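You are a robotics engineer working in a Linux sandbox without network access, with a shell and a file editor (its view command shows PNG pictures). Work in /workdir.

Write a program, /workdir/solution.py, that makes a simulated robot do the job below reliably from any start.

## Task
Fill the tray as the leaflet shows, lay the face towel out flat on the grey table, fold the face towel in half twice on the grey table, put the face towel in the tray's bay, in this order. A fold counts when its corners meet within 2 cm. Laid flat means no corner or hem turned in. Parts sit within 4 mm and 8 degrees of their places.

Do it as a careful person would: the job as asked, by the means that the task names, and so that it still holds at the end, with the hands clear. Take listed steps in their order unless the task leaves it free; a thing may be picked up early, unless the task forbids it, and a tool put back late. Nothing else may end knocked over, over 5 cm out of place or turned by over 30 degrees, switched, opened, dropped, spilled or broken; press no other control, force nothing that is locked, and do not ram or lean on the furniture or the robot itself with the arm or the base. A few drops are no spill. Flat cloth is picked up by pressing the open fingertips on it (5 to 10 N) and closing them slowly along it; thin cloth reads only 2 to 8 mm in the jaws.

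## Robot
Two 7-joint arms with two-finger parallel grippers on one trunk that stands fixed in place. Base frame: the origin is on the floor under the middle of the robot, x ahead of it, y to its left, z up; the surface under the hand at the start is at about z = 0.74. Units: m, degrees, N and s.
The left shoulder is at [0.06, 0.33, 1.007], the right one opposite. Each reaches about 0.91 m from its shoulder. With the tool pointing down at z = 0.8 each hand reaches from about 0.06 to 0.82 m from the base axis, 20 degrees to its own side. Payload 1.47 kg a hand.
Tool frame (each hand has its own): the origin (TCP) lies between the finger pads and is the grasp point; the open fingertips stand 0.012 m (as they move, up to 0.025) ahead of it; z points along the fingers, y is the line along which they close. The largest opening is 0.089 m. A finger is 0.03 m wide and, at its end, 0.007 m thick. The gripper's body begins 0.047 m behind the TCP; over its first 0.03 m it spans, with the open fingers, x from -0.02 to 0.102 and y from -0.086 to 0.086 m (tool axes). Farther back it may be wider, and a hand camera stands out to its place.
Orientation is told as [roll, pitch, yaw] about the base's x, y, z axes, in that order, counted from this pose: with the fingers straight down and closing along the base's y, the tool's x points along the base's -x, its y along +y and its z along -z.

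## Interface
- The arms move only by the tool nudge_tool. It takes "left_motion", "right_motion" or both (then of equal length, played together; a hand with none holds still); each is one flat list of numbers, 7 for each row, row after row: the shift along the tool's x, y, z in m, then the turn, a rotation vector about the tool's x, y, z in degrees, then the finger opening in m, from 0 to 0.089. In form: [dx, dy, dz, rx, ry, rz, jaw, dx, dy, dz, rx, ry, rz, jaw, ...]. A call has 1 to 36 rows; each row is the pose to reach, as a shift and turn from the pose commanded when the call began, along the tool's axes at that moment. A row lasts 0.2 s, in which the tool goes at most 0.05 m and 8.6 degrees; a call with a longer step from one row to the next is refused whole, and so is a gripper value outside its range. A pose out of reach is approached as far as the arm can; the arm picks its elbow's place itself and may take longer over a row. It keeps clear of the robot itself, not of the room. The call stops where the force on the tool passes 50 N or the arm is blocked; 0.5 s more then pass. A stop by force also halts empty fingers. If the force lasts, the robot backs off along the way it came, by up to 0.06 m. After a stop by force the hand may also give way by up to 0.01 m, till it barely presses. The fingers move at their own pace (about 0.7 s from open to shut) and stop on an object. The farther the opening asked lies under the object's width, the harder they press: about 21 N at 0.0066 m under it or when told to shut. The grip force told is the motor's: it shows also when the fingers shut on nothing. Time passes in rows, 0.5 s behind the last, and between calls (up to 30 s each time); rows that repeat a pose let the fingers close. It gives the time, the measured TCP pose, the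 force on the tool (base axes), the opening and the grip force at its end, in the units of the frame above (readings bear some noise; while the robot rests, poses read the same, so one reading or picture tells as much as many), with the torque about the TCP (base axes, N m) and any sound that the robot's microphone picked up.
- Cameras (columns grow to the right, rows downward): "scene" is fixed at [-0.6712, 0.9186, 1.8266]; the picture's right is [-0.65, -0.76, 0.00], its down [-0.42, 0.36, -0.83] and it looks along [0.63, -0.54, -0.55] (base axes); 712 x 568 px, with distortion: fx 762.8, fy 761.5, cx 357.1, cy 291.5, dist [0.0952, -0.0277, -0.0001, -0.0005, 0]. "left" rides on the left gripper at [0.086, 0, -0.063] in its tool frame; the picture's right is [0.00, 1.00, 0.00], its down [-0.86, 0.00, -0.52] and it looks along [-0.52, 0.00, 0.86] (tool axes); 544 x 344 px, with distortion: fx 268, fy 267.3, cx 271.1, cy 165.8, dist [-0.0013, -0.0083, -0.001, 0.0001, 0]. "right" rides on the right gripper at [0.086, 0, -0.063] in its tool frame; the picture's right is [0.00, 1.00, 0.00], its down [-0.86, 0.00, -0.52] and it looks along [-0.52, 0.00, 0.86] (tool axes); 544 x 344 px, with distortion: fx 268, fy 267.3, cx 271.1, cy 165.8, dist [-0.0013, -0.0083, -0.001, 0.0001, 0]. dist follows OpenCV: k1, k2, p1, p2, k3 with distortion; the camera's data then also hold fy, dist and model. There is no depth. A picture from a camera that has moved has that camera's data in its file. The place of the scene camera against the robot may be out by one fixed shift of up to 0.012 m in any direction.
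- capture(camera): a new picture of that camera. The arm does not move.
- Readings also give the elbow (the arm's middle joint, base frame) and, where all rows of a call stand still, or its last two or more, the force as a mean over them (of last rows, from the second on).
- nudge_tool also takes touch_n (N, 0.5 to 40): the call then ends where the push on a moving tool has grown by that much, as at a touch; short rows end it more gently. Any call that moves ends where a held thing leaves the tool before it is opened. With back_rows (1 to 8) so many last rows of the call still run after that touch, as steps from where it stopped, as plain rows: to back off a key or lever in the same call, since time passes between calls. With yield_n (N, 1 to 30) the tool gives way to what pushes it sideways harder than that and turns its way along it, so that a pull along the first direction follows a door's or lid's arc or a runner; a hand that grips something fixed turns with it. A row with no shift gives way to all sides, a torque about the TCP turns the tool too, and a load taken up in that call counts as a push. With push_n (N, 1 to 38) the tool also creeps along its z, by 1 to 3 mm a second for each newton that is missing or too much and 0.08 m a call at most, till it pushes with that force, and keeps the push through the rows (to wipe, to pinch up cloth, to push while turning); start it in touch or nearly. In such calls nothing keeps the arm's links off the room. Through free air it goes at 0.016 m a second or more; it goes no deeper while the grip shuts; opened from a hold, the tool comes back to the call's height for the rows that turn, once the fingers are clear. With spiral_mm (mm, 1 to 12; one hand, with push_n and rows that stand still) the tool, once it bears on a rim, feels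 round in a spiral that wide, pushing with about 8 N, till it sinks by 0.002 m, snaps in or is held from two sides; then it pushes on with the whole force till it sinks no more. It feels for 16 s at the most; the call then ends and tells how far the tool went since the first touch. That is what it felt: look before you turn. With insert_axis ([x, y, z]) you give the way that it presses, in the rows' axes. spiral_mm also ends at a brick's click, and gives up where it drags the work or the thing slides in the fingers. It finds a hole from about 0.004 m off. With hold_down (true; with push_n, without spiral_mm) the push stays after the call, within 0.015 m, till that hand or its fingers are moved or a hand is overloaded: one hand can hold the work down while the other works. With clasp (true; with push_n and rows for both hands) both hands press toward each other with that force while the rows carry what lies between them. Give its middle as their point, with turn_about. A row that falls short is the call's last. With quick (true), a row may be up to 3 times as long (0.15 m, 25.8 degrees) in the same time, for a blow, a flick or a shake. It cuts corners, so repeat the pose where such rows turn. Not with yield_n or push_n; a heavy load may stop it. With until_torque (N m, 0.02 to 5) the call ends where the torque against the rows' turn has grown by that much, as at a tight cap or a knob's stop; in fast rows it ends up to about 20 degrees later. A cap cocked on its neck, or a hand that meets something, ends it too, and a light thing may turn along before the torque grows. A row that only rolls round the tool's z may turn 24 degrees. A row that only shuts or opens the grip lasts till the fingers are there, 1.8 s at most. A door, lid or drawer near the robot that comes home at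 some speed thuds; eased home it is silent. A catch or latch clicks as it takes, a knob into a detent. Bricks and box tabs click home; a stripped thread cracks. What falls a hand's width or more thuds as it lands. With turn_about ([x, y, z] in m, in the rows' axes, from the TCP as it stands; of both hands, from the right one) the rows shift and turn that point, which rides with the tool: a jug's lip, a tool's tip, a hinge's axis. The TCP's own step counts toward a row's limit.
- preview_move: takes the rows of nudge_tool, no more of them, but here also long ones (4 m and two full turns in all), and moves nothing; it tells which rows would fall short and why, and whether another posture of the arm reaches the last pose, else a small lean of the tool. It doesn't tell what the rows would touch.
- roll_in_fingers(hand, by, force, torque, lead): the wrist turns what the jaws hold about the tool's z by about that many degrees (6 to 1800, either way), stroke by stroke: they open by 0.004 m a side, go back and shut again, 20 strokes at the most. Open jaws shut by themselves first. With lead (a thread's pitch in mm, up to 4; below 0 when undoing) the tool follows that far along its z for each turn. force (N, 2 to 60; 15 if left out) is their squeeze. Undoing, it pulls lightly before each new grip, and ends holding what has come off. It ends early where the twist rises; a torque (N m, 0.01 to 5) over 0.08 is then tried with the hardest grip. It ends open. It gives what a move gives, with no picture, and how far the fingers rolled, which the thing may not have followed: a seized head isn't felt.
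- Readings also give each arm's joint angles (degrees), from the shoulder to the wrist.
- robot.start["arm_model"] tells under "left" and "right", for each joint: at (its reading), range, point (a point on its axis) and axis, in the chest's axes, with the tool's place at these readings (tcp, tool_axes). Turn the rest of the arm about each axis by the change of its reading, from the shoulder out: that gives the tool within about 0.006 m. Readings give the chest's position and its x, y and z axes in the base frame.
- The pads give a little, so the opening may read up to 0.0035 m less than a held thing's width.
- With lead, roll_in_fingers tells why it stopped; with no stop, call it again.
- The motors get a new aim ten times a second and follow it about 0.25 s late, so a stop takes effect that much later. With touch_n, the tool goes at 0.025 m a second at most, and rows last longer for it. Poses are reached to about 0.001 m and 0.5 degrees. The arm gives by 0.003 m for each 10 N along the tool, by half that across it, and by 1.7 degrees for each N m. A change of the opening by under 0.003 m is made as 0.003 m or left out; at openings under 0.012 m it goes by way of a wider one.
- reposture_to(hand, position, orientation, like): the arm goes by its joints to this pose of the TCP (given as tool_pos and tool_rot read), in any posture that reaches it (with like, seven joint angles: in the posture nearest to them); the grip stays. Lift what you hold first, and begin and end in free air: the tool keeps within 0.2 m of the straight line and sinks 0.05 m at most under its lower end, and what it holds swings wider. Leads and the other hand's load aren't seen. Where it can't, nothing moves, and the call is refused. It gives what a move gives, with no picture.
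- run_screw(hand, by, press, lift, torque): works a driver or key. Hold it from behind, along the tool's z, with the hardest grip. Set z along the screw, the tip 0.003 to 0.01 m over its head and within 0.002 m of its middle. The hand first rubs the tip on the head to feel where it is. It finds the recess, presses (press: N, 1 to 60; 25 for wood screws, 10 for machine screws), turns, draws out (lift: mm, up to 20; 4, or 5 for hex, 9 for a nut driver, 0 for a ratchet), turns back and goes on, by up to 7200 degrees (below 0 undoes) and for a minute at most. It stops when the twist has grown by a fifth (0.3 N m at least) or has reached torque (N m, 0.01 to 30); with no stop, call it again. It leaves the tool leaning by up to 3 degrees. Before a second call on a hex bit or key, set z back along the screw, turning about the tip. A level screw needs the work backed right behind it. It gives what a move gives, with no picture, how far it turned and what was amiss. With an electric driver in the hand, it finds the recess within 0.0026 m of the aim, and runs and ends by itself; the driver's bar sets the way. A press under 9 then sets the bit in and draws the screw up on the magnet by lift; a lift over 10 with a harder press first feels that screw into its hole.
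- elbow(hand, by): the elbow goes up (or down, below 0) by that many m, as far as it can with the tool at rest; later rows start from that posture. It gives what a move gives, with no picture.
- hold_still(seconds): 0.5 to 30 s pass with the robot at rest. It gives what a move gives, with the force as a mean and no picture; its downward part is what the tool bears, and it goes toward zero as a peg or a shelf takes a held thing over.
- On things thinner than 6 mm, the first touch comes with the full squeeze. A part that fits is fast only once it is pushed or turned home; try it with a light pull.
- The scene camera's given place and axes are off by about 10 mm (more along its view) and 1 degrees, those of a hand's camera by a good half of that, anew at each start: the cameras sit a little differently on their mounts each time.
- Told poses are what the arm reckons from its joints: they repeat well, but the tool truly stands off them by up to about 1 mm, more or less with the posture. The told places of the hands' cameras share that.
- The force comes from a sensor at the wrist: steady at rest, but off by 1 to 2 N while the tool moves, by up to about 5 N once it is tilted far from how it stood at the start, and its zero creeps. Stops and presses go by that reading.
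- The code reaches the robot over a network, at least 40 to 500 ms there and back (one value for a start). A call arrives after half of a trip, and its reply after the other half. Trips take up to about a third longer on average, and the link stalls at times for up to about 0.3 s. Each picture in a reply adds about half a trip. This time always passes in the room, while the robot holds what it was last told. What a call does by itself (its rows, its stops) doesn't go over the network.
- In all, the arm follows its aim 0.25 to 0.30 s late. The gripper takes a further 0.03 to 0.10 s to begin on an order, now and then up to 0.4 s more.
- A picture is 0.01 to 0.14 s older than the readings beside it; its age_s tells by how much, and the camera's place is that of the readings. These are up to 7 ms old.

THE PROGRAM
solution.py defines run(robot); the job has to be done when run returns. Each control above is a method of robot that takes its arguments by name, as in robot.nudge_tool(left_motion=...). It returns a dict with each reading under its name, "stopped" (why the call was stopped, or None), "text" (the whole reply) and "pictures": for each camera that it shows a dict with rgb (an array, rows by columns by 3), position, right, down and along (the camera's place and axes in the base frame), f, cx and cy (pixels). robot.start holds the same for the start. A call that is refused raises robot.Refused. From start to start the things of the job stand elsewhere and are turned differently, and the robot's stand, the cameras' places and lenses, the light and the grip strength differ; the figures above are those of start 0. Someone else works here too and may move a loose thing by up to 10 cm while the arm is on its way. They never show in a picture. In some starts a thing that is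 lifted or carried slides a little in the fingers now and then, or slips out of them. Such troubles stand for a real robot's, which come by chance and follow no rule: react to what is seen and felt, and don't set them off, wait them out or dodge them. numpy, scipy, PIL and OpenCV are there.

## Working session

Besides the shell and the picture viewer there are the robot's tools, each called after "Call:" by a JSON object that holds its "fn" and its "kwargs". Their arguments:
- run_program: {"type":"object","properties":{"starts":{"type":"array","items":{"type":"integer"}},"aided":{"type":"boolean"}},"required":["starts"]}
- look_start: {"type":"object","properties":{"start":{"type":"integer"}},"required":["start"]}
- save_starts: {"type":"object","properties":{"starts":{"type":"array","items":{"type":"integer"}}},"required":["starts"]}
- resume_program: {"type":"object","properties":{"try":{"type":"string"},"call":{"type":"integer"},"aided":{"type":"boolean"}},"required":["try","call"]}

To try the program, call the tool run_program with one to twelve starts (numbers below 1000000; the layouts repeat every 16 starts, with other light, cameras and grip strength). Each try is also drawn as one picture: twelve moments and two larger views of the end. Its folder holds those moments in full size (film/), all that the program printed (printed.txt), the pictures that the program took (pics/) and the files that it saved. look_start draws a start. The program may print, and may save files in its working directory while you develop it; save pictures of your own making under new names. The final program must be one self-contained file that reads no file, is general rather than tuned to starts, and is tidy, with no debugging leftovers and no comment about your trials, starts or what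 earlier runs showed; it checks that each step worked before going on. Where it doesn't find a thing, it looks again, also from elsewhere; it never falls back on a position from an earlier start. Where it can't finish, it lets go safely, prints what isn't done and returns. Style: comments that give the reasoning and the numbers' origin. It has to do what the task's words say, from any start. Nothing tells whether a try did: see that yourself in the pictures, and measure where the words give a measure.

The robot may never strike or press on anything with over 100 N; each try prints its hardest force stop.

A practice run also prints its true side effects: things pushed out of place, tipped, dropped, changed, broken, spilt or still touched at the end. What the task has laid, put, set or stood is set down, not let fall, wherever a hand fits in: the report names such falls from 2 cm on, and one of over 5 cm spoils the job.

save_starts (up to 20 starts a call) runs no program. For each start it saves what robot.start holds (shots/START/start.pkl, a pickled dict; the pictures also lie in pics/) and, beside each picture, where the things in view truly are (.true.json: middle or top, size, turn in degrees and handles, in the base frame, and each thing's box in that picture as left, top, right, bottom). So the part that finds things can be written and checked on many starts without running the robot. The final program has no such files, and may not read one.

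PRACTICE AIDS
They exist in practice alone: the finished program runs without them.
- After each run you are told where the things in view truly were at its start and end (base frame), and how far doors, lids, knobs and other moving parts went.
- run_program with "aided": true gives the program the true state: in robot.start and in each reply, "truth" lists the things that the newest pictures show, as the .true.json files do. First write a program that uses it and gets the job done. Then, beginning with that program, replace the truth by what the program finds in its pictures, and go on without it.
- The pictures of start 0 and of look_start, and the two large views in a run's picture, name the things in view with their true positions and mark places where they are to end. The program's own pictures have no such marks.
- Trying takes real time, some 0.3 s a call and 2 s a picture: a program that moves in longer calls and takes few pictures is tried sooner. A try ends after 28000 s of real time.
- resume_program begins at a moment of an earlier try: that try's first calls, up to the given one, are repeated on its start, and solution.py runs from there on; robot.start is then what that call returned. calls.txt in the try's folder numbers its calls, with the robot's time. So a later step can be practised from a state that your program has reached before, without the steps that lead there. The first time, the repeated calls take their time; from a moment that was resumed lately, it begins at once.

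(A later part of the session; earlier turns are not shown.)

```bash
cd /workdir; cat src/70_towel.py src/80_fold.py
```

```text
# ---------------------------------------------------------------------------------------
# Handling the towel
# ---------------------------------------------------------------------------------------

AHEAD, LEFTWARD = np.eye(3)[:2]
INWARD = {"left": -LEFTWARD, "right": LEFTWARD}

# How a hand takes cloth: the inner finger comes down on it at point, the outer one beside it.
# inward runs from the outer finger to the inner one.
Nip = namedtuple("Nip", "point inward yaw jaw roll")


class Towel:
    """Looking at the towel, taking hold of it and letting it go."""

    def __init__(self, room):
        self.room, self.arms = room, room.arms
        self.place = np.array([room.edge + 0.2, room.tray.y + 0.33, TABLE])   # where to look first

    def views(self, target, distance, shifts):
        """Views of the left hand, all turned alike so that they match well."""
        first = self.room.vantage("left", target + np.r_[shifts[0], 0.0], distance)
        self.room.travel({"left": first, "right": self.room.parking("right")})
        views = [self.arms.look("left")]
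        for shift in shifts[1:]:
            self.arms.go({"left": first._replace(tip=first.tip + np.r_[np.subtract(shift, shifts[0]), 0.0])})
            views.append(self.arms.look("left"))
        return views

    def look(self, distance=0.34):
        """The towel from around its middle. The shifts also look past the fingers."""
        for attempt in range(6):
            shifts = np.array([[0.03, 0.05], [-0.08, 0.0], [0.03, -0.05]]) * distance / 0.34
            cloth = Cloth(self.views(self.place, distance, shifts), self.place)
            if cloth.outline is None:         # look farther along the table, then over the tray
                self.place = self.place + LEFTWARD * (0.2, -0.45, 0.25)[attempt % 3]
                continue
            off, self.place = span(cloth.middle - self.place), at_height(cloth.middle, TABLE)
            if off < 0.07:
                return cloth
        raise Unfinished("the towel was not found")

    def poised(self, hand, nip):
        """The pose in which a nip's fingers meet the cloth, or None if it is out of reach.
        The roll lowers the outer finger. A lean for reach goes about the closing line, so that
        both fingertips still touch, and the hand moves over to bring their low ends to the nip."""
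        for pitch in sorted(range(-30, 31, 3), key=abs):
            axes = leaned(facing(nip.yaw, nip.roll, bearing(nip.inward)), pitch, nip.yaw)
            across = axes[:, 1] * np.sign(axes[:, 1] @ nip.inward)
            over = heading(nip.yaw) * np.clip(pitch / 15, -1, 1) * 0.008
            pose = Pose(nip.point + over - across * nip.jaw / 2, axes, nip.jaw)
            if in_reach(hand, pose) and in_reach(hand, raised(pose, 0.11)):
                return pose
        return None

    def clear(self, pose):
        """Whether the hand has room to come down at a pose, as far as the fingers may sink."""
        low = pose._replace(tip=at_height(pose.tip, TABLE + TRAY_FLOOR))
        return min(self.room.gap(*hand_balls(raised(low, h))) for h in (0.0, 0.03, 0.06)) > 0.003

    def can_take(self, hand, nip):
        """Whether a nip is in reach and has room, with the outer finger on the table."""
        pose = self.poised(hand, nip)
        return bool(pose and twist_ok(hand, pose, 30) and self.clear(pose)
                    and (nip.point - nip.inward * nip.jaw)[0] > self.room.edge)

    def holds(self, hand):
        return self.arms.shut[hand] and self.arms.width(hand) > 0.0012   # cloth reads 2 mm or more

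    def touch(self, poses):
        """Brings hands over poses and sets their open fingertips on the cloth there."""
        self.room.travel({hand: at_least(pose, OVER_ALL) for hand, pose in poses.items()})
        self.arms.go({hand: raised(pose, 0.02) for hand, pose in poses.items()}, step=0.025)
        for hand, pose in poses.items():
            down = pose._replace(tip=at_height(pose.tip, TABLE - 0.008))
            self.arms.go({hand: down}, step=0.005, touch_n=3.0)

    def gather(self, ways, push):
        """Shuts the jaws along the cloth under a push. A hand with a way moves along it by as
        much as its fingers close, so that one of them stays put. Tells if all hold cloth."""
        rows = {}
        for hand, way in ways.items():
            here = self.arms.pose(hand)
            closing = [opened(here, jaw) for jaw in np.r_[np.linspace(here.jaw, 0.004, 7)[1:], 0, 0]]
            rows[hand] = [p._replace(tip=p.tip + way * (here.jaw - max(p.jaw, 0.004)) / 2)
                          for p in closing]
        self.arms.play(rows, push_n=push)
        self.arms.shut.update(dict.fromkeys(ways, True))
        for hand in ways: log('  pinch', hand, 'end %.4f w %.4f' % (self.arms.pose(hand).tip[2] - TABLE, self.arms.width(hand)), devtowel(self.arms, hand))  #DEV
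        return all(self.holds(hand) for hand in ways)

    def take(self, nips):
        """Pinches the towel's edge: the outer finger scoops it up against the inner one, and
        the cloth beyond does not move. Two hands shut together, or one would pull the edge from
        under the other. 7 N is the middle of the push that cloth needs."""
        if not all(self.can_take(hand, nip) for hand, nip in nips.items()):
            log('  NO ROOM', nips)  #DEV
            return False
        self.touch({hand: self.poised(hand, nip) for hand, nip in nips.items()})
        return self.gather({hand: nip.inward for hand, nip in nips.items()}, 7.0)

    def carry(self, ways, step=0.025, **options):
        """Moves hands that hold cloth through ways of (tip, axes). Tells if they still hold it."""
        ways = {hand: [reaching(hand, tip, axes, 0.0) for tip, axes in way] for hand, way in ways.items()}
        self.arms.go(ways, step, 6.0, **options)
        return all(self.holds(hand) for hand in ways)

    def let_go(self, hands, away):
        """Opens the jaws and lifts them, a little toward the side where the held edge belongs."""
        for hand in hands:
            self.arms.shut[hand] = False
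        self.arms.play({hand: [opened(self.arms.pose(hand), 0.04)] * 2 for hand in hands})
        ways = {}
        for hand in hands:
            here = self.arms.pose(hand)
            ways[hand] = [at_least(here._replace(tip=here.tip + away * 0.02), z) for z in (TABLE + 0.05, OVER_ALL)]
            ways[hand] = [reaching(hand, *pose) for pose in ways[hand]]
        self.arms.go(ways, step=0.02)

    def trail(self, hand):
        """Hangs the towel from one hand, which undoes its crumples, and draws it out along
        the table toward the tray. It hangs 0.42 long at most: its diagonal."""
        end = np.array([self.room.edge + 0.19, self.room.tray.y + TRAY_HALF[1] + 0.065, TABLE])
        here, axes = self.arms.pose(hand), facing(180)
        if self.carry({hand: [(at_least(here, TABLE + 0.12).tip, here.axes), (end + [0, 0.45, 0.44], axes)]}, 0.03):
            self.carry({hand: [(end + [0, 0.07, 0.045], axes), (end + UP * 0.012, axes)]})
        self.let_go([hand], -LEFTWARD)
        self.place = end + LEFTWARD * 0.18

    def give_up(self):
        """A nip has missed or slipped: a hand that still has the towel aloft lays it down."""
        log('  GIVE UP', [self.arms.width(h) for h in HANDS])  #DEV
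        holding = [hand for hand in HANDS if self.holds(hand)]
        if holding and self.arms.pose(holding[0]).tip[2] > TABLE + 0.03:
            free = OTHER[holding[0]]
            self.let_go([free], -INWARD[free])
            self.room.park(free)
            self.trail(holding[0])
        else:
            self.let_go(HANDS, np.zeros(3))

    def pluck(self, point):
        """Pinches up the top layer alone, with narrow jaws and a light push, lifts the towel
        straight off whatever it lies on, and draws it out. That undoes folds."""
        yaws = bearing(point - SHOULDER["left"]) + np.arange(60, 301, 30)
        poses = [reaching("left", at_height(point, TABLE + 0.02), facing(yaw), 0.03) for yaw in yaws]
        pose = best_of((min(self.room.gap(*hand_balls(p)), 0.02)
                        - 1e-5 * abs(wrist_twist("left", p) - 180), p) for p in poses)[1]
        self.touch({"left": raised(pose, 0.03)})
        if self.gather({"left": np.zeros(3)}, 5.0):
            self.carry({"left": [(at_height(point, TABLE + 0.4), pose.axes)]})
        self.give_up()


class Spreader(Towel):
    """Lays the towel flat. Hung between two points of its hem, a sheet falls into two plain
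    layers, and then its corners show. Hung between two neighbouring corners, it falls into one."""

    SLANT = 20.0                              # the fingers point inward, as the cloth pulls them

    def nips(self, hand, vertex):
        """The ways to pinch a vertex, each after its cost. 28 mm in, a corner is wider than
        the finger. Closing along the line that halves it, and upright, holds best."""
        found = []
        for askew in (0, -18, 18, -35, 35):
            inward = heading(bearing(vertex.inward) + askew)
            for by in (90, -90):
                nip = Nip(vertex.point + vertex.inward * 0.028, inward, bearing(inward) + by, 0.05, 6.0)
                if self.can_take(hand, nip):
                    tilt = self.poised(hand, nip).axes[2, 0]
                    found.append(((tilt / 0.6) ** 2 + (askew / 120) ** 2, nip))
        return found

    def hoist(self, nips):
        """The ways (tip, axes) from two nips to where the towel hangs across the table."""
        left, right = (nips[hand].point for hand in HANDS)
        line, width = bearing(left - right), max(span(left - right) - 0.015, 0.19)
        first = level(left + right) / 2
        last = np.array([self.room.edge + 0.2, self.room.tray.y + TRAY_HALF[1] + 0.25, 0.0])
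        ways = {hand: [] for hand in HANDS}
        for f, height in ((0.0, 0.07), (0.15, 0.18), (0.4, 0.28), (0.7, 0.34), (1.0, 0.35)):
            now = line + f * wrap(90 - line)
            for hand, side in zip(HANDS, (0, 180)):
                # The jaws come to close across the line between the hands, by the least turn.
                yaw = nips[hand].yaw + f * wrap(90 - line) - f * wrap(2 * (nips[hand].yaw - line)) / 2
                tip = first + f * (last - first) + heading(now + side) * width / 2
                ways[hand].append((at_height(tip, TABLE + height),
                                   facing(yaw, self.SLANT * min(1, 0.5 + f), now + side + 180)))
        return ways

    def best_pair(self, vertices):
        """The best two vertices to lift: their score, their nips, and whether both are corners."""
        options = [(-9.0, None, False)]
        easy = {hand: [(v, *option) for v in vertices for option in self.nips(hand, v)] for hand in HANDS}
        for one, left_cost, left in easy["left"]:
            for other, right_cost, right in easy["right"]:
                apart, line = span(one.point - other.point), bearing(one.point - other.point)
                # Corners over a side apart are opposite ones: they leave the other two in one place.
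                score = (one.corner + other.corner - left_cost - right_cost
                         - (wrap(line - 90) / 180) ** 2 - 4 * max(0.0, SIDE - 0.02 - apart)
                         - max(0.0, apart - SIDE - 0.02) * (1 + 14 * one.corner * other.corner))
                if apart > 0.17 and abs(wrap(line - 90)) < 110 and score > -0.5:
                    options.append((score, {"left": left, "right": right}, min(one.corner, other.corner) > 0.6))
        options.sort(key=lambda option: -option[0])
        return next(option for option in options if option[1] is None or self.workable(option[1]))

    def workable(self, nips):
        poses = {hand: [self.poised(hand, nips[hand])] + [reaching(hand, *w, 0.0) for w in way]
                 for hand, way in self.hoist(nips).items()}
        for hand in HANDS:
            twists = [wrist_twist(hand, pose) for pose in poses[hand]]
            if not all(twist_ok(hand, p, 30) for p in poses[hand]) or np.abs(np.diff(twists)).max() > 120:
                return False
        return min(map(hands_gap, poses["left"], poses["right"])) > 0.015

    def site(self, by_hem):
        """Where to lay the towel: its middle's y, and the x at which the hands end and begin.
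        It goes as near the tray as lets the left hand pinch its near corner upright: that takes
        0.25 between wrist and shoulder. Held by other than a hem, it needs more room all round."""
        aside, rim = (0.235, 0.06) if by_hem else (0.27, 0.10)
        for y in self.room.tray.y + TRAY_HALF[1] + np.arange(aside, 0.38, 0.01):
            depth = self.room.depth(y - 0.17, y + 0.17)
            near = max(self.room.edge + rim, min(0.365, depth - 0.35))
            if span([near - 0.045, y + 0.13, 0.0] - SHOULDER["left"]) > 0.25:
                break
        return y, near, min(depth + 0.005, near + 0.365)

    def spread(self, nips, corners):
        """Lifts the towel by two nips, pulls it taut and lays it down toward the robot."""
        ways = self.hoist(nips)
        axes = {hand: ways[hand][-1][1] for hand in HANDS}
        middle = (ways["left"][-1][0] + ways["right"][-1][0]) / 2

        def both(points, width):
            return {hand: [(p - INWARD[hand] * width / 2, axes[hand]) for p in points] for hand in HANDS}

        def apart():
            return span(self.arms.pose("left").tip - self.arms.pose("right").tip)

        if not (self.take(nips) and self.carry(ways) and self.carry(both([middle], 0.42), 0.002, touch_n=3.0)):
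            return self.give_up()
        width = apart() - 0.006
        log('  stretched', rnd(apart()), rnd(self.arms.force('left'), 1), rnd(self.arms.force('right'), 1), [self.arms.width(h) for h in HANDS], devtowel(self.arms, 'left'))  #DEV
        y, near, far = self.site(corners and width < SIDE)
        # The lower hem touches at a height of 0.29. It tucks under unless it has stopped
        # swinging and the hands are on their way back by then.
        for way, step in ((((far, 0.35),), 0.022), (((far, 0.325),), 0.006),
                          (((far - 0.045, 0.29), (far - 0.07, 0.265), (near + 0.04, 0.035),
                            (near, 0.012)), 0.018)):
            if not self.carry(both([np.array([x, y, TABLE + z]) for x, z in way], width), step):
                return self.give_up()
        self.let_go(HANDS, -AHEAD)
        self.place = np.array([near + 0.13, y, TABLE])

    def flatten(self, suits):
        """Gives the corners of the towel once it lies flat in a place that suits."""
        spreads = 2                           # a heap is drawn out first
        for _ in range(24):
            cloth = self.look()
            corners = cloth.flat()
            devcloth(cloth, cloth.vertices)  #DEV
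            if corners is not None and suits(corners):
                return corners
            score, nips, both = self.best_pair(cloth.vertices)
            log('pair %.2f' % score, nips and {h: (rnd(n.point), round(n.yaw)) for h, n in nips.items()})  #DEV
            if nips and (both or cloth.share > 0.9 or spreads < 2):
                self.spread(nips, both)
                spreads += 1
                continue
            spreads = 0
            score, nip = best_of([(-9.0, None)] + [
                (v.corner + 2 * span(v.point - cloth.middle) - cost - 1e-3 * abs(wrap(nip.yaw - 180)), nip)
                for v in cloth.vertices for cost, nip in self.nips("left", v)])
            log('trail %.2f' % score, nip and (rnd(nip.point), round(nip.yaw)))  #DEV
            if nip is None:
                self.pluck(cloth.outline.mean(0))
            elif self.take({"left": nip}):
                self.trail("left")
            else:
                self.give_up()
        raise Unfinished("the towel could not be laid flat")


class Folder(Spreader):
    """Folds the flat towel's near half over its far half, then the right half over the left,
    and draws it into the tray's bay. Quadrangles run anticlockwise from the near right corner."""

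    # The way of a held edge: the share of its travel, and its height over the end. A flatter
    # arc rolls the bend along and drags the lower half; a higher one would lift that half.
    ARC = ((0.03, 0.03), (0.12, 0.063), (0.3, 0.097), (0.5, 0.11), (0.7, 0.095), (0.85, 0.063),
           (0.94, 0.03), (1.0, 0.0))

    def arc(self, hand, end, lean=0.0):
        """The way (tip, axes) over to an end, the fingers leaning back as the cloth trails."""
        here = self.arms.pose(hand)
        yaw, back = yaw_and_swing(here.axes)[0], bearing(here.tip - end)
        return [(at_height(here.tip + f * (end - here.tip), end[2] + rise),
                 facing(yaw, lean * min(1.0, f / 0.7), back)) for f, rise in self.ARC]

    def open_one_side(self, hands, toward, jaw):
        """Opens the jaws while the hands shift so that only the finger on that side moves."""
        rows = {}
        for hand in hands:
            here, width = self.arms.pose(hand), self.arms.width(hand)
            across = here.axes[:, 1] * np.sign(here.axes[:, 1] @ toward)
            rows[hand] = [Pose(here.tip + across * (j - width) / 2, here.axes, j)
                          for j in np.r_[np.linspace(width, jaw, 6)[1:], jaw]]
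            self.arms.shut[hand] = False
        self.arms.play(rows)

    def withdraw(self, hands, shifts):
        poses = {hand: self.arms.pose(hand) for hand in hands}
        self.arms.go({hand: [reaching(hand, p.tip + shift, p.axes, p.jaw) for shift in shifts]
                      for hand, p in poses.items()}, step=0.013)

    def first_nips(self, flat):
        """The near corners, far enough in for the whole 30 mm wide finger."""
        ahead = unit(flat[1] + flat[2] - flat[0] - flat[3])
        return {hand: Nip(corner + ahead * 0.024 + np.cross(UP, ahead) * side * 0.02, ahead,
                          bearing(ahead) - 90 * side, 0.042, 6.0)
                for hand, corner, side in (("left", flat[3], -1), ("right", flat[0], 1))}

    def second_nip(self, half):
        """The middle of the right edge, deep enough for both layers."""
        leftward = unit(half[2] - half[1])
        point = half[1] + unit(half[0] - half[1]) * P.get('ex', 0.07) + leftward * 0.036
        return Nip(point + UP * LAYER, leftward, bearing(leftward) + 90, 0.056, 10.0)

    def suits(self, flat):
        """Whether the hands have reach and room for both folds where the towel lies."""
        nips = self.first_nips(flat)
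        ahead = nips["left"].inward
        for hand, nip in nips.items():
            end = reaching(hand, nip.point + ahead * (SIDE - 0.025), facing(nip.yaw), 0.04)
            if not (self.can_take(hand, nip) and self.clear(end)):
                log('  does not suit', hand, self.can_take(hand, nip), rnd(flat))  #DEV
                return False
        log('  suits?', rnd(bearing(ahead), 1), self.can_take("left", self.second_nip(flat - LEFTWARD * 0.01)), [rnd(self.poised(h, n).axes[2, 0], 2) for h, n in nips.items()])  #DEV
        return (abs(wrap(bearing(ahead) - self.room.tray.yaw)) < 12
                and self.can_take("left", self.second_nip(flat - LEFTWARD * 0.01)))

    def first(self, flat):
        """Two hands bring the near corners over the far ones."""
        nips = self.first_nips(flat)
        if not self.take(nips):
            return False
        # The held hem falls about 20 mm beyond the fingers. It is set 5 mm to the left, because
        # the second fold pushes it out again: as the inner layer, it has the shorter way round.
        ahead, ways = nips["left"].inward, {}
        leftward = np.cross(UP, ahead)
        for hand, near, far, short in (("left", flat[3], flat[2], 0.019),
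                                       ("right", flat[0], flat[1], 0.024)):
            aside = (self.arms.pose(hand).tip - near) @ leftward + 0.005
            end = far - ahead * short + leftward * aside
            ways[hand] = self.arc(hand, at_height(end, TABLE + 0.015))
        if not self.carry(ways, 0.016):
            return False
        layers('  end1', 1)  #DEV
        rec(stage='end1', tips=[self.arms.pose(h).tip for h in HANDS])  #DEV
        self.open_one_side(HANDS, ahead, P.get('jaw1', 0.045))
        self.withdraw(HANDS, (UP * 0.02, UP * 0.1))
        self.place = flat.mean(0) + ahead * SIDE / 4
        return True

    def second(self, half):
        """The left hand brings the right edge over the left one; the right hand can't reach."""
        nip = self.second_nip(half)
        if not self.take({"left": nip}):
            return False
        # The fingers go to their mirror image. The edge slides 4 mm less beyond them than it
        # was taken in, and sags 7 mm toward its heavier, folded end.
        leftward = nip.inward
        end = nip.point + leftward * (2 * (half.mean(0) - nip.point) @ leftward + P.get('long2', 0.004))
        end = at_height(end + np.cross(leftward, UP) * P.get('skew2', 0.007), TABLE + 0.024)
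        if not self.carry({"left": self.arc("left", end, 50.0)}, 0.016):
            return False
        layers('  end2')  #DEV
        rec(stage='end2', tips=[self.arms.pose('left').tip], ends=end)  #DEV
        self.open_one_side(["left"], -leftward, 0.035)
        self.withdraw(["left"], (leftward * 0.035 + UP * 0.003, leftward * 0.06 + UP * 0.1))
        self.place = half.mean(0) + leftward * SIDE / 4
        return True

    def stow(self, quarter):
        """Draws the towel by its closed edge over the tray's low wall. Hanging, its layers
        would slide on each other, and so they would in the sharp bend under upright fingers."""
        tray, inward = self.room.tray, np.cross(UP, unit(quarter[1] - quarter[0]))
        point = at_height(quarter[:2].mean(0) + inward * 0.042, TABLE + 3.5 * LAYER)
        yaw = bearing(inward) + 90
        if not self.take({"left": Nip(point, inward, yaw, 0.064, 12.0)}):
            return False
        layers('  pinched')  #DEV
        u, v, _ = tray.local(self.arms.pose("left").tip)
        lane, wall, end = BAY_U - 0.005, TRAY_HALF[1], -0.046
        # Off the table; into line with the bay; over the wall; down, and upright again.
        way = (((u, v - 0.01, 0.03), yaw, 18), ((lane + 0.02, v - 0.07, 0.035), yaw - 20, 36),
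               ((lane - 0.005, wall + 0.085, 0.05), tray.yaw + 175, 36),
               ((lane, wall - 0.04, 0.05), tray.yaw + 180, 36),
               ((lane, wall - 0.09, 0.04), tray.yaw + 180, 36),
               ((lane, end, 0.03), tray.yaw + 180, 36), ((lane, end + 0.01, 0.024), tray.yaw + 180, 0))
        if not self.carry({"left": [(tray.world(p), facing(yaw, lean, yaw + 90))
                                    for p, yaw, lean in way]}, 0.012):
            return False
        self.open_one_side(["left"], heading(tray.yaw - 90), 0.055)
        self.withdraw(["left"], (UP * 0.02, UP * 0.1))
        self.place = tray.world([BAY_U, 0.0, 0.0])
        return True

    def inspect(self, layers, under, floor, slack):
        """The corners of a towel folded into that many layers, and whether the fold is true.
        A long top layer reaches past under, the lowest layer's far left and far right corner.
        A short or turned-back one bares lower layers. Both make the outline too large."""
        cloth = self.look(0.26 if layers == 2 else 0.22)
        corners, stray = cloth.quadrangle()
        devcloth(cloth); rec(stage=(1 if layers == 2 else 3 if floor else 2), quad=corners, stray=stray); devlayers(layers, floor)  #DEV
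        if stray > 0.015:
            return None, False
        right, far, left, near = sides_of(corners)
        relief = cloth.relief(corners) - floor
        top = np.median(relief[40:-40, 40:-40])
        low = relief < top - LAYER / 2
        bare = max(low[-30:, :30].mean(), low[-30:, -30:].mean(), low[:30, -30:].mean() * (layers == 4))
        heaped = np.mean(relief[20:-20, 20:-20] > top + 2 * LAYER)
        if layers == 2:
            over = np.max((corners - under)[1:3] @ unit(corners[1] - corners[0]))
            large = max(right, left, far / 2 - 0.004) - 0.152
        else:
            over = 0.0 if under is None else np.max((corners - under)[2:] @ unit(corners[2] - corners[1]))
            large = max(right, left, far - 0.005, near) - 0.160
        good = (abs(top - layers * LAYER + 0.002) < LAYER - 0.001 and bare < 0.4 and heaped < 0.18
                and over < 0.012 + slack and large < slack / 2)
        log('  VERDICT', good, 'sides', rnd(sides_of(corners) * 1e3, 0), 'stray %.0f top %.0f bare %.2f heaped %.2f over %.0f large %.1f' % (stray * 1e3, top * 1e3, bare, heaped, over * 1e3, large * 1e3))  #DEV
        return corners, good
```

```bash
cd /workdir; cat dev/hooks.py dev/h1.py dev/build.sh dev/sum1.sh
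```

```text
# ======== development hooks (not part of the final program) ========
import os, pickle, time, re
LOG = open('log.txt', 'w')
_m = re.search(r'start(\d+)', os.getcwd()); START = int(_m.group(1)) if _m else 0
DEV = {'n': 0, 'truth': None, 'arms': None}
def rnd(a, n=3): return np.round(np.asarray(a, float), n).tolist()
def log(*a):
    t = DEV['arms'].now['t'] if DEV['arms'] else 0
    print('[%d %.0fs]' % (DEV['n'], t), *a, file=LOG, flush=True)
def truth():
    t = DEV['truth']
    return None if t is None else {x['name']: x for x in (t['things'] if isinstance(t, dict) else t)}
_call, _go = Arms.call, Arms.go
def call(self, control, **k):
    DEV['arms'] = self
    try:
        r = _call(self, control, **k)
    except Exception as e:
        log('REFUSED', control, e); raise
    DEV['n'] += 1
    if 'truth' in r: DEV['truth'] = r['truth']
    if control!='capture': print(DEV['n'],r['left_joint angles'],r['right_joint angles'],r['left_tool_pos'],r['right_tool_pos'],file=open('joints.txt','a'))
    for h in HANDS:
        e = r.get(h + '_elbow')
        if e is not None and control != 'capture' and e[2] < .92: log('LOW ELBOW', h, e, r[h + '_joint angles'])
    if r.get('stopped') and 'as was asked' not in r['stopped']: log('STOP', r['stopped'][:150])
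    for l in r['text'].split('\n'):
        if 'out of reach' in l or 'sound' in l.lower() or 'heard' in l.lower(): log('TEXT', l[:220], self.now['left_joint angles'] if l.startswith('left') else self.now['right_joint angles'])
    if control == 'capture':
        h = k['camera']; p = dict(r['pictures'][h]); p['truth'] = truth(); p['hand'] = h
        if h != 'scene': p['mount'] = self.mount[h].copy(); p['pose'] = tuple(self.pose(h))
        pickle.dump(p, open('p%03d_%s.pkl' % (DEV['n'], h), 'wb'))
    return r
Arms.call = call

TN=dict(zip([p.name for p in PARTS],['small soap dish','round guest soap','foot soak jar','lip balm stick','body oil bottle','bath foam bottle']))
def devpart(arms,what,part,foot,share,*more):
    T=truth(); t=T.get(TN[part.name]) if T else None
    log(what,part.name,rnd(foot),'share %.2f'%share,'' if t is None else 'true-est %s tilt %s'%(rnd((np.array(t['centre'])-UP*part.height/2-foot)*1e3,1),t.get('tilt')),*more)

def true_corners():
    T=truth(); t=T and T.get('face towel'); return None if not t else np.array(t['own_corners'])
def devtowel(arms,hand):
    C=true_corners()
    if C is None: return ''
    d=C-arms.pose(hand).tip; k=np.argmin(np.linalg.norm(d,axis=1)); return 'corner%d %s'%(k,rnd(d[k]*1e3,0))
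def devcloth(cloth,vertices=()):
    C=true_corners(); DEV['look']=DEV.get('look',0)+1
    log('LOOK',DEV['look'],'share %.2f'%cloth.share,'' if C is None else ('open',truth()['face towel']['lies_open'],'sides',rnd(np.linalg.norm(C-np.roll(C,1,0),axis=1))))
    v=cloth.views[1]; g=plan_grid(cloth.middle[:2]-.24,cloth.middle[:2]+.24,.0012,TABLE+.003)[::-1,::-1]
    ims=[np.stack([w.at(w.masked(w.rgb[...,k]),g) for k in (2,1,0)],-1) for w in cloth.views]
    im=ims[1]
    for o in (ims[0],ims[2]): im=np.where(np.isnan(im),o,im)
    im=np.ascontiguousarray(np.clip(np.nan_to_num(im)*130,0,255).astype(np.uint8)); px=lambda p:(int((g[0,0,1]-p[1])/.0012),int((g[0,0,0]-p[0])/.0012))
    cv2.polylines(im,[np.array([px(p) for p in cloth.outline[::3]])],True,(0,255,0),1)
    for i,x in enumerate(vertices):
        cv2.line(im,px(x.point),px(x.point+x.inward*.028),(255,255,255),1); cv2.putText(im,'%.2f'%x.corner,tuple(np.array(px(x.point-x.inward*.018))+[-14,4]),0,.42,(0,0,0),1,cv2.LINE_AA)
        print(START,DEV['look'],rnd(cloth.notes[i],1),round(x.corner,2),None if C is None else round(1e3*min(span(c-x.point) for c in C)),file=open('vertices.txt','a'))
    for c in ([] if C is None else C): cv2.circle(im,px(c),4,(0,255,255),1)
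    cv2.putText(im,'%d/%d %.2f'%(START,DEV['look'],cloth.share),(3,392),0,.6,(0,255,255),2); cv2.imwrite('look%02d.png'%DEV['look'],im)

def restore(robot,folder):
    import glob,ast
    a=Arms(robot); DEV['truth']=robot.start.get('truth'); DEV['arms']=a; room=Room(a)
    for h in HANDS: a.mount[h][:]=pickle.load(open(sorted(glob.glob('/workdir/runs/%s/p*_%s.pkl'%(folder,h)))[-1],'rb'))['mount']
    m=re.search(r'tray (\[.*?\]) edge (\S+) leaflet (\[.*?\])',open('/workdir/runs/%s/log.txt'%folder).read())
    room.tray=Spot(*ast.literal_eval(m[1])); room.edge=float(m[2]); room.leaflet=Spot(*ast.literal_eval(m[3]))
    return a,room
def counter():
    f='/workdir/tmp/counter'; n=int(open(f).read()); open(f,'w').write(str(n+1)); return n
P={}
def name_corners(flat):
    C=true_corners()
    if C is not None: DEV['order']=[int(np.argmin([span(c-f) for c in C])) for f in flat]; DEV['flat']=C[DEV['order']]
def layers(tag,n=2):
    C=true_corners()
    if C is None or 'order' not in DEV: return
    nr,fr,fl,nl=C[DEV['order']]; mm=lambda v:[int(round(x*1e3)) for x in v]
    if n==1: log(tag,'R',mm(nr-fr),'L',mm(nl-fl))
    else:
        S=[fl,nl,nr,fr] if not P.get('M') else [nl,fl,fr,nr]; R=turn(UP*DEV.get('spin',0)); log(tag,*sum([['L%d'%(k+1),mm((S[k]-S[0])@R)] for k in (1,2,3)],[]),'max %d'%(1e3*max(span(p-q) for p in S for q in S)))
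REC=[]
def rec(**k):
    C=true_corners(); k.update(start=START,n=DEV['n'],P=dict(P),spin=DEV.get('spin',0),true=None if C is None or 'order' not in DEV else C[DEV['order']],order=DEV.get('order')); REC.append(k); pickle.dump(REC,open('rec.pkl','wb'))
_look=Spreader.look
def look(self,*a):
    if self.arms.now['t']>P.get('cap',640) and 'CAP' in globals(): raise Unfinished('time cap')
    return _look(self,*a)
Spreader.look=look
def devlayers(n,floor): layers('FOLD1' if n==2 else 'STOW' if floor else 'FOLD2',1 if n==2 else 2)
def cycle(F):
    flat=F.flatten(F.suits); DEV['spin']=0; name_corners(flat); log('CYCLE',P); rec(stage=0,quad=flat); P['cap']=9999
    if not F.first(flat): log('FAIL1'); return F.give_up()
    half,ok=F.inspect(2,flat,0,0)
    if half is None or not F.second(half): log('FAIL2'); return F.give_up()
    q,ok=F.inspect(4,half,0,0)
    if q is None or not F.stow(q): log('FAIL3'); return F.give_up()
    return F.inspect(4,None,TRAY_FLOOR,0)[0]
def run(robot):
    a=Arms(robot); DEV['truth']=robot.start.get('truth'); room=Room(a); room.survey(); F=Folder(room); k=START//16
    P.update(jaw1=[.03,.045][k%2])
    try:
        while a.now['t']<340:
            P['cap']=470; q=cycle(F)
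            if q is not None and a.now['t']<340: F.pluck(q[2]+unit(q[0]-q[2])*.045); P.update(jaw1=.075-P['jaw1'])
    except Unfinished as e: log('UNFINISHED',e)
CAP=1
#!/bin/sh
cd /workdir; cat src/*.py dev/hooks.py dev/$1.py > solution.py; python3 -c "import solution" && rm -f log.txt
for d in runs/$1_start*; do echo "$d $(grep -o 'LOOK [0-9]* share [0-9.]*\|^.*] trail\|stretched [0-9.]*\|GIVE UP\|UNFINISHED.*\|] flat\|LOW ELBOW\|REFUSED' $d/log.txt | sed 's/LOOK [0-9]* share //; s/.*] trail/T/; s/stretched /S/' | uniq | tr '\n' ' ') $(tail -1 $d/log.txt | cut -d']' -f1)"; done
```

```bash
cd /workdir; for d in runs/044_start*; do echo "== $d"; grep -E 'CYCLE|FOLD|STOW|VERDICT|FAIL|NO ROOM|suit|STOP|TEXT|UNFINISHED' $d/log.txt | cut -c1-170; done
```

```text
== runs/044_start608
[177 506s] UNFINISHED time cap
== runs/044_start638
[59 152s] TEXT right hand out of reach, approached as far as the arm can: row 22 (row 22: joint 1 at its end (1 is at the shoulder); short by 0.011 m and 1.0 degrees) [17
[80 208s]   suits? -0.9 True [0.0, -0.0]
[80 208s] CYCLE {'jaw1': 0.045, 'cap': 470}
[94 244s] FOLD1 R [5, 7, 8] L [0, 6, 11]
[94 244s]   VERDICT True sides [151.0, 306.0, 145.0, 310.0] stray 5 top 10 bare 0.01 heaped 0.00 over 3 large -0.5
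[107 269s] FOLD2 L2 [2, 7, 6] L3 [7, 7, 13] L4 [-1, 6, 22] max 9
[107 269s]   VERDICT True sides [154.0, 156.0, 154.0, 156.0] stray 5 top 21 bare 0.24 heaped 0.00 over 2 large -3.8
[121 303s] STOW L2 [-2, 5, 5] L3 [3, 8, 13] L4 [-1, 5, 24] max 8
[121 303s]   VERDICT True sides [149.0, 155.0, 157.0, 152.0] stray 2 top 21 bare 0.27 heaped 0.03 over 0 large -2.9
[154 386s] STOP stopped in row 4 (right hand): the held thing left the tool; the commanded pose is now the measured one
[198 511s] UNFINISHED time cap
== runs/044_start646
[157 434s]   suits? -3.9 True [0.0, 0.0]
[157 434s] CYCLE {'jaw1': 0.03, 'cap': 470}
[171 473s] FOLD1 R [5, 9, 8] L [10, -4, 1]
[171 473s]   VERDICT False sides [149.0, 298.0, 149.0, 307.0] stray 7 top 11 bare 0.00 heaped 0.00 over 18 large -2.6
[184 504s] FOLD2 L2 [11, -3, 2] L3 [11, -10, 18] L4 [1, -22, 25] max 22
[184 504s]   VERDICT True sides [157.0, 156.0, 155.0, 148.0] stray 6 top 21 bare 0.03 heaped 0.00 over 1 large -3.2
[198 538s] STOW L2 [11, 1, 3] L3 [16, -9, 15] L4 [13, -21, 25] max 24
[198 538s]   VERDICT False sides [154.0, 158.0, 162.0, 153.0] stray 8 top 21 bare 0.25 heaped 0.01 over 0 large 1.8
== runs/044_start671
[86 231s]   suits? 0.6 True [0.0, -0.0]
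[86 231s] CYCLE {'jaw1': 0.045, 'cap': 470}
[100 271s] FOLD1 R [13, 12, 14] L [4, -1, 13]
[100 271s]   VERDICT False sides [152.0, 303.0, 146.0, 314.0] stray 5 top 10 bare 0.01 heaped 0.00 over 12 large 0.0
[113 300s] FOLD2 L2 [6, 0, 5] L3 [-5, 5, 12] L4 [-5, -11, 20] max 15
[113 300s]   VERDICT True sides [153.0, 162.0, 149.0, 149.0] stray 7 top 21 bare 0.28 heaped 0.05 over 3 large -3.2
[127 336s] STOW L2 [5, 0, 6] L3 [-4, 1, 13] L4 [-5, -14, 21] max 17
[127 336s]   VERDICT True sides [153.0, 158.0, 155.0, 150.0] stray 5 top 21 bare 0.23 heaped 0.05 over 0 large -5.1
== runs/044_start674
[82 225s]   suits? -0.8 True [-0.0, -0.0]
[82 225s] CYCLE {'jaw1': 0.03, 'cap': 470}
[96 262s] FOLD1 R [-4, 6, 8] L [0, 3, 10]
[96 262s]   VERDICT True sides [146.0, 305.0, 150.0, 308.0] stray 8 top 11 bare 0.06 heaped 0.02 over 5 large -2.0
[109 290s] FOLD2 L2 [1, 3, 6] L3 [0, 5, 22] L4 [-69, -83, 29] max 111
[109 290s]   VERDICT True sides [151.0, 159.0, 150.0, 152.0] stray 4 top 23 bare 0.26 heaped 0.10 over 6 large -6.3
[126 333s] STOW L2 [0, 3, 6] L3 [1, 9, 13] L4 [-6, 4, 21] max 9
[126 333s]   VERDICT True sides [153.0, 158.0, 151.0, 152.0] stray 3 top 21 bare 0.25 heaped 0.02 over 0 large -7.3
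== runs/044_start692
[58 162s]   suits? 1.7 True [0.05, 0.0]
[58 162s] CYCLE {'jaw1': 0.045, 'cap': 470}
[72 202s] FOLD1 R [19, 15, -2] L [10, 5, 13]
[72 202s]   VERDICT False sides [154.0, 302.0, 149.0, 313.0] stray 9 top 11 bare 0.03 heaped 0.00 over 23 large 2.3
[85 232s] FOLD2 L2 [12, 5, 10] L3 [0, 6, 13] L4 [-9, -8, 19] max 24
[85 232s]   VERDICT True sides [151.0, 160.0, 153.0, 155.0] stray 9 top 21 bare 0.29 heaped 0.04 over 2 large -4.7
[99 272s] STOW L2 [10, 4, 9] L3 [3, 1, 14] L4 [-9, -13, 18] max 25
[99 272s]   VERDICT False sides [145.0, 156.0, 162.0, 152.0] stray 8 top 21 bare 0.43 heaped 0.03 over 0 large 2.3
[135 377s]   suits? -0.5 True [-0.0, 0.0]
[135 377s] CYCLE {'jaw1': 0.03, 'cap': 470}
[149 418s] FOLD1 R [5, 10, 14] L [7, -1, 13]
[149 418s]   VERDICT True sides [149.0, 299.0, 146.0, 317.0] stray 4 top 11 bare 0.01 heaped 0.00 over 6 large -3.0
[162 447s] FOLD2 L2 [9, -1, 4] L3 [1, 3, 15] L4 [-12, -18, 22] max 27
[162 447s]   VERDICT True sides [153.0, 162.0, 150.0, 151.0] stray 7 top 21 bare 0.30 heaped 0.08 over 4 large -3.0
[176 487s] STOW L2 [5, 0, 5] L3 [-2, 4, 14] L4 [-11, -10, 22] max 18
[176 487s]   VERDICT True sides [147.0, 159.0, 157.0, 144.0] stray 6 top 21 bare 0.31 heaped 0.05 over 0 large -3.0
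== runs/044_start705
[67 157s]   suits? -1.4 True [-0.0, -0.0]
[67 157s] CYCLE {'jaw1': 0.03, 'cap': 470}
[84 203s] FOLD1 R [13, 11, -1] L [4, 4, 8]
[84 203s]   VERDICT False sides [149.0, 301.0, 148.0, 317.0] stray 6 top 11 bare 0.05 heaped 0.01 over 19 large -2.5
[97 231s] FOLD2 L2 [3, 5, 7] L3 [-13, 5, 13] L4 [-9, -8, 24] max 17
[97 231s]   VERDICT False sides [154.0, 158.0, 151.0, 152.0] stray 5 top 24 bare 0.59 heaped 0.09 over 7 large -6.0
[111 264s] STOW L2 [6, -1, 6] L3 [5, -4, 17] L4 [-1, -18, 20] max 18
[111 264s]   VERDICT False sides [154.0, 156.0, 158.0, 154.0] stray 5 top 22 bare 0.46 heaped 0.07 over 0 large -2.5
[150 357s] STOP stopped in row 7 (left hand): the held thing left the tool; the commanded pose is now the measured one
[154 368s] TEXT right hand out of reach, approached as far as the arm can: row 18 (row 18: the arm is stretched; short by 0.029 m and 3.0 degrees) [64.1, 57.9, 0.0, 27.9,
[213 523s] UNFINISHED time cap
== runs/044_start725
[58 158s]   suits? 2.6 True [0.1, -0.0]
[58 158s] CYCLE {'jaw1': 0.045, 'cap': 470}
[72 193s] FOLD1 R [-1, 3, 9] L [1, -3, 19]
[72 193s]   VERDICT True sides [149.0, 302.0, 147.0, 310.0] stray 5 top 10 bare 0.01 heaped 0.00 over 2 large -3.0
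[85 223s] FOLD2 L2 [7, 0, 9] L3 [1, 5, 12] L4 [4, -8, 20] max 13
[85 223s]   VERDICT True sides [154.0, 161.0, 152.0, 150.0] stray 5 top 22 bare 0.06 heaped 0.02 over 2 large -4.1
[99 262s] STOW L2 [6, 1, 6] L3 [5, 1, 12] L4 [7, -10, 21] max 12
[99 262s]   VERDICT False sides [154.0, 158.0, 161.0, 152.0] stray 7 top 21 bare 0.23 heaped 0.02 over 0 large 1.3
[185 506s] UNFINISHED time cap
== runs/044_start743
[67 168s]   suits? 0.7 True [-0.0, 0.0]
[67 168s] CYCLE {'jaw1': 0.03, 'cap': 470}
[81 208s] FOLD1 R [0, 8, 18] L [4, -5, 12]
[81 208s]   VERDICT True sides [147.0, 295.0, 150.0, 311.0] stray 5 top 10 bare 0.08 heaped 0.00 over 6 large -2.0
[94 239s] FOLD2 L2 [4, -6, 4] L3 [4, -12, 11] L4 [3, -25, 21] max 25
[94 239s]   VERDICT True sides [158.0, 160.0, 157.0, 151.0] stray 7 top 22 bare 0.36 heaped 0.02 over 3 large -2.3
[108 273s] STOW L2 [2, -1, 5] L3 [7, -11, 10] L4 [7, -19, 20] max 20
[108 273s]   VERDICT False sides [154.0, 155.0, 162.0, 149.0] stray 9 top 21 bare 0.56 heaped 0.06 over 0 large 1.6
[161 415s]   suits? -1.2 True [0.0, -0.0]
[161 415s] CYCLE {'jaw1': 0.045, 'cap': 470}
[175 452s] FOLD1 R [7, 6, 11] L [0, 2, 13]
[175 452s]   VERDICT True sides [150.0, 302.0, 149.0, 311.0] stray 4 top 11 bare 0.02 heaped 0.00 over 4 large -2.2
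[188 483s] FOLD2 L2 [2, 3, 9] L3 [7, 2, 16] L4 [0, -6, 23] max 10
[188 483s]   VERDICT True sides [151.0, 159.0, 157.0, 151.0] stray 4 top 21 bare 0.21 heaped 0.01 over 1 large -2.7
[202 516s] STOW L2 [1, 3, 7] L3 [6, 3, 15] L4 [2, -5, 22] max 8
[202 516s]   VERDICT False sides [147.0, 155.0, 161.0, 152.0] stray 6 top 21 bare 0.14 heaped 0.00 over 0 large 0.9
== runs/044_start761
[147 360s]   suits? -0.6 True [-0.0, 0.0]
[147 360s] CYCLE {'jaw1': 0.045, 'cap': 470}
[161 397s] FOLD1 R [10, 9, 13] L [14, -3, 0]
[161 397s]   VERDICT False sides [146.0, 293.0, 150.0, 313.0] stray 5 top 11 bare 0.05 heaped 0.01 over 21 large -1.8
[174 427s] FOLD2 L2 [14, -2, 0] L3 [18, -6, 4] L4 [10, -12, 19] max 18
[174 427s]   VERDICT True sides [153.0, 154.0, 156.0, 154.0] stray 8 top 21 bare 0.33 heaped 0.05 over 7 large -4.4
[188 461s] STOW L2 [15, 1, 0] L3 [19, 0, 4] L4 [13, -9, 18] max 19
[188 461s]   VERDICT False sides [149.0, 157.0, 162.0, 152.0] stray 7 top 21 bare 0.32 heaped 0.05 over 0 large 1.6
== runs/044_start780
[58 140s]   suits? 4.3 True [0.5, -0.0]
[58 140s] CYCLE {'jaw1': 0.03, 'cap': 470}
[72 172s] FOLD1 R [9, 6, 7] L [6, 1, 14]
[72 172s]   VERDICT False sides [149.0, 304.0, 148.0, 310.0] stray 4 top 9 bare 0.00 heaped 0.00 over 22 large -3.0
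[85 197s] FOLD2 L2 [8, 1, 10] L3 [7, 2, 16] L4 [2, -7, 22] max 10
[85 197s]   VERDICT True sides [152.0, 157.0, 150.0, 152.0] stray 3 top 22 bare 0.21 heaped 0.00 over -1 large -7.9
[99 235s] STOW L2 [4, 4, 10] L3 [7, 3, 16] L4 [3, -2, 22] max 7
[99 235s]   VERDICT True sides [145.0, 155.0, 157.0, 148.0] stray 4 top 22 bare 0.15 heaped 0.00 over 0 large -3.2
[193 487s]   suits? -3.3 True [0.41, 0.0]
[193 487s] CYCLE {'jaw1': 0.045, 'cap': 470}
[207 525s] FOLD1 R [5, 17, 18] L [6, 1, 5]
[207 525s]   VERDICT True sides [146.0, 297.0, 147.0, 315.0] stray 7 top 10 bare 0.01 heaped 0.00 over -4 large -5.0
[220 550s] FOLD2 L2 [7, 1, 4] L3 [4, -1, 10] L4 [-1, -7, 24] max 11
[220 550s]   VERDICT True sides [148.0, 157.0, 154.0, 152.0] stray 7 top 21 bare 0.29 heaped 0.04 over 6 large -5.5
[234 585s] STOW L2 [5, 1, 4] L3 [9, 2, 9] L4 [3, -5, 19] max 9
[234 585s]   VERDICT True sides [152.0, 158.0, 158.0, 152.0] stray 4 top 21 bare 0.22 heaped 0.04 over 0 large -1.9
== runs/044_start794
[76 192s]   suits? -3.4 True [0.1, -0.0]
[76 192s] CYCLE {'jaw1': 0.045, 'cap': 470}
[90 228s] FOLD1 R [8, 14, 19] L [-4, 6, 3]
[90 228s]   VERDICT True sides [147.0, 301.0, 149.0, 313.0] stray 8 top 11 bare 0.00 heaped 0.00 over -4 large -2.9
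[103 252s] FOLD2 L2 [-4, 5, 3] L3 [3, 2, 5] L4 [-4, -6, 20] max 11
[103 252s]   VERDICT True sides [149.0, 162.0, 155.0, 152.0] stray 6 top 21 bare 0.29 heaped 0.03 over 6 large -2.7
[117 286s] STOW L2 [-5, 4, 4] L3 [6, 5, 5] L4 [3, -2, 20] max 11
[117 286s]   VERDICT False sides [153.0, 161.0, 160.0, 154.0] stray 8 top 22 bare 0.52 heaped 0.03 over 0 large 0.3
[122 305s] STOP stopped in row 15 (left hand): the held thing left the tool; the commanded pose is now the measured one
[207 500s] UNFINISHED time cap
```

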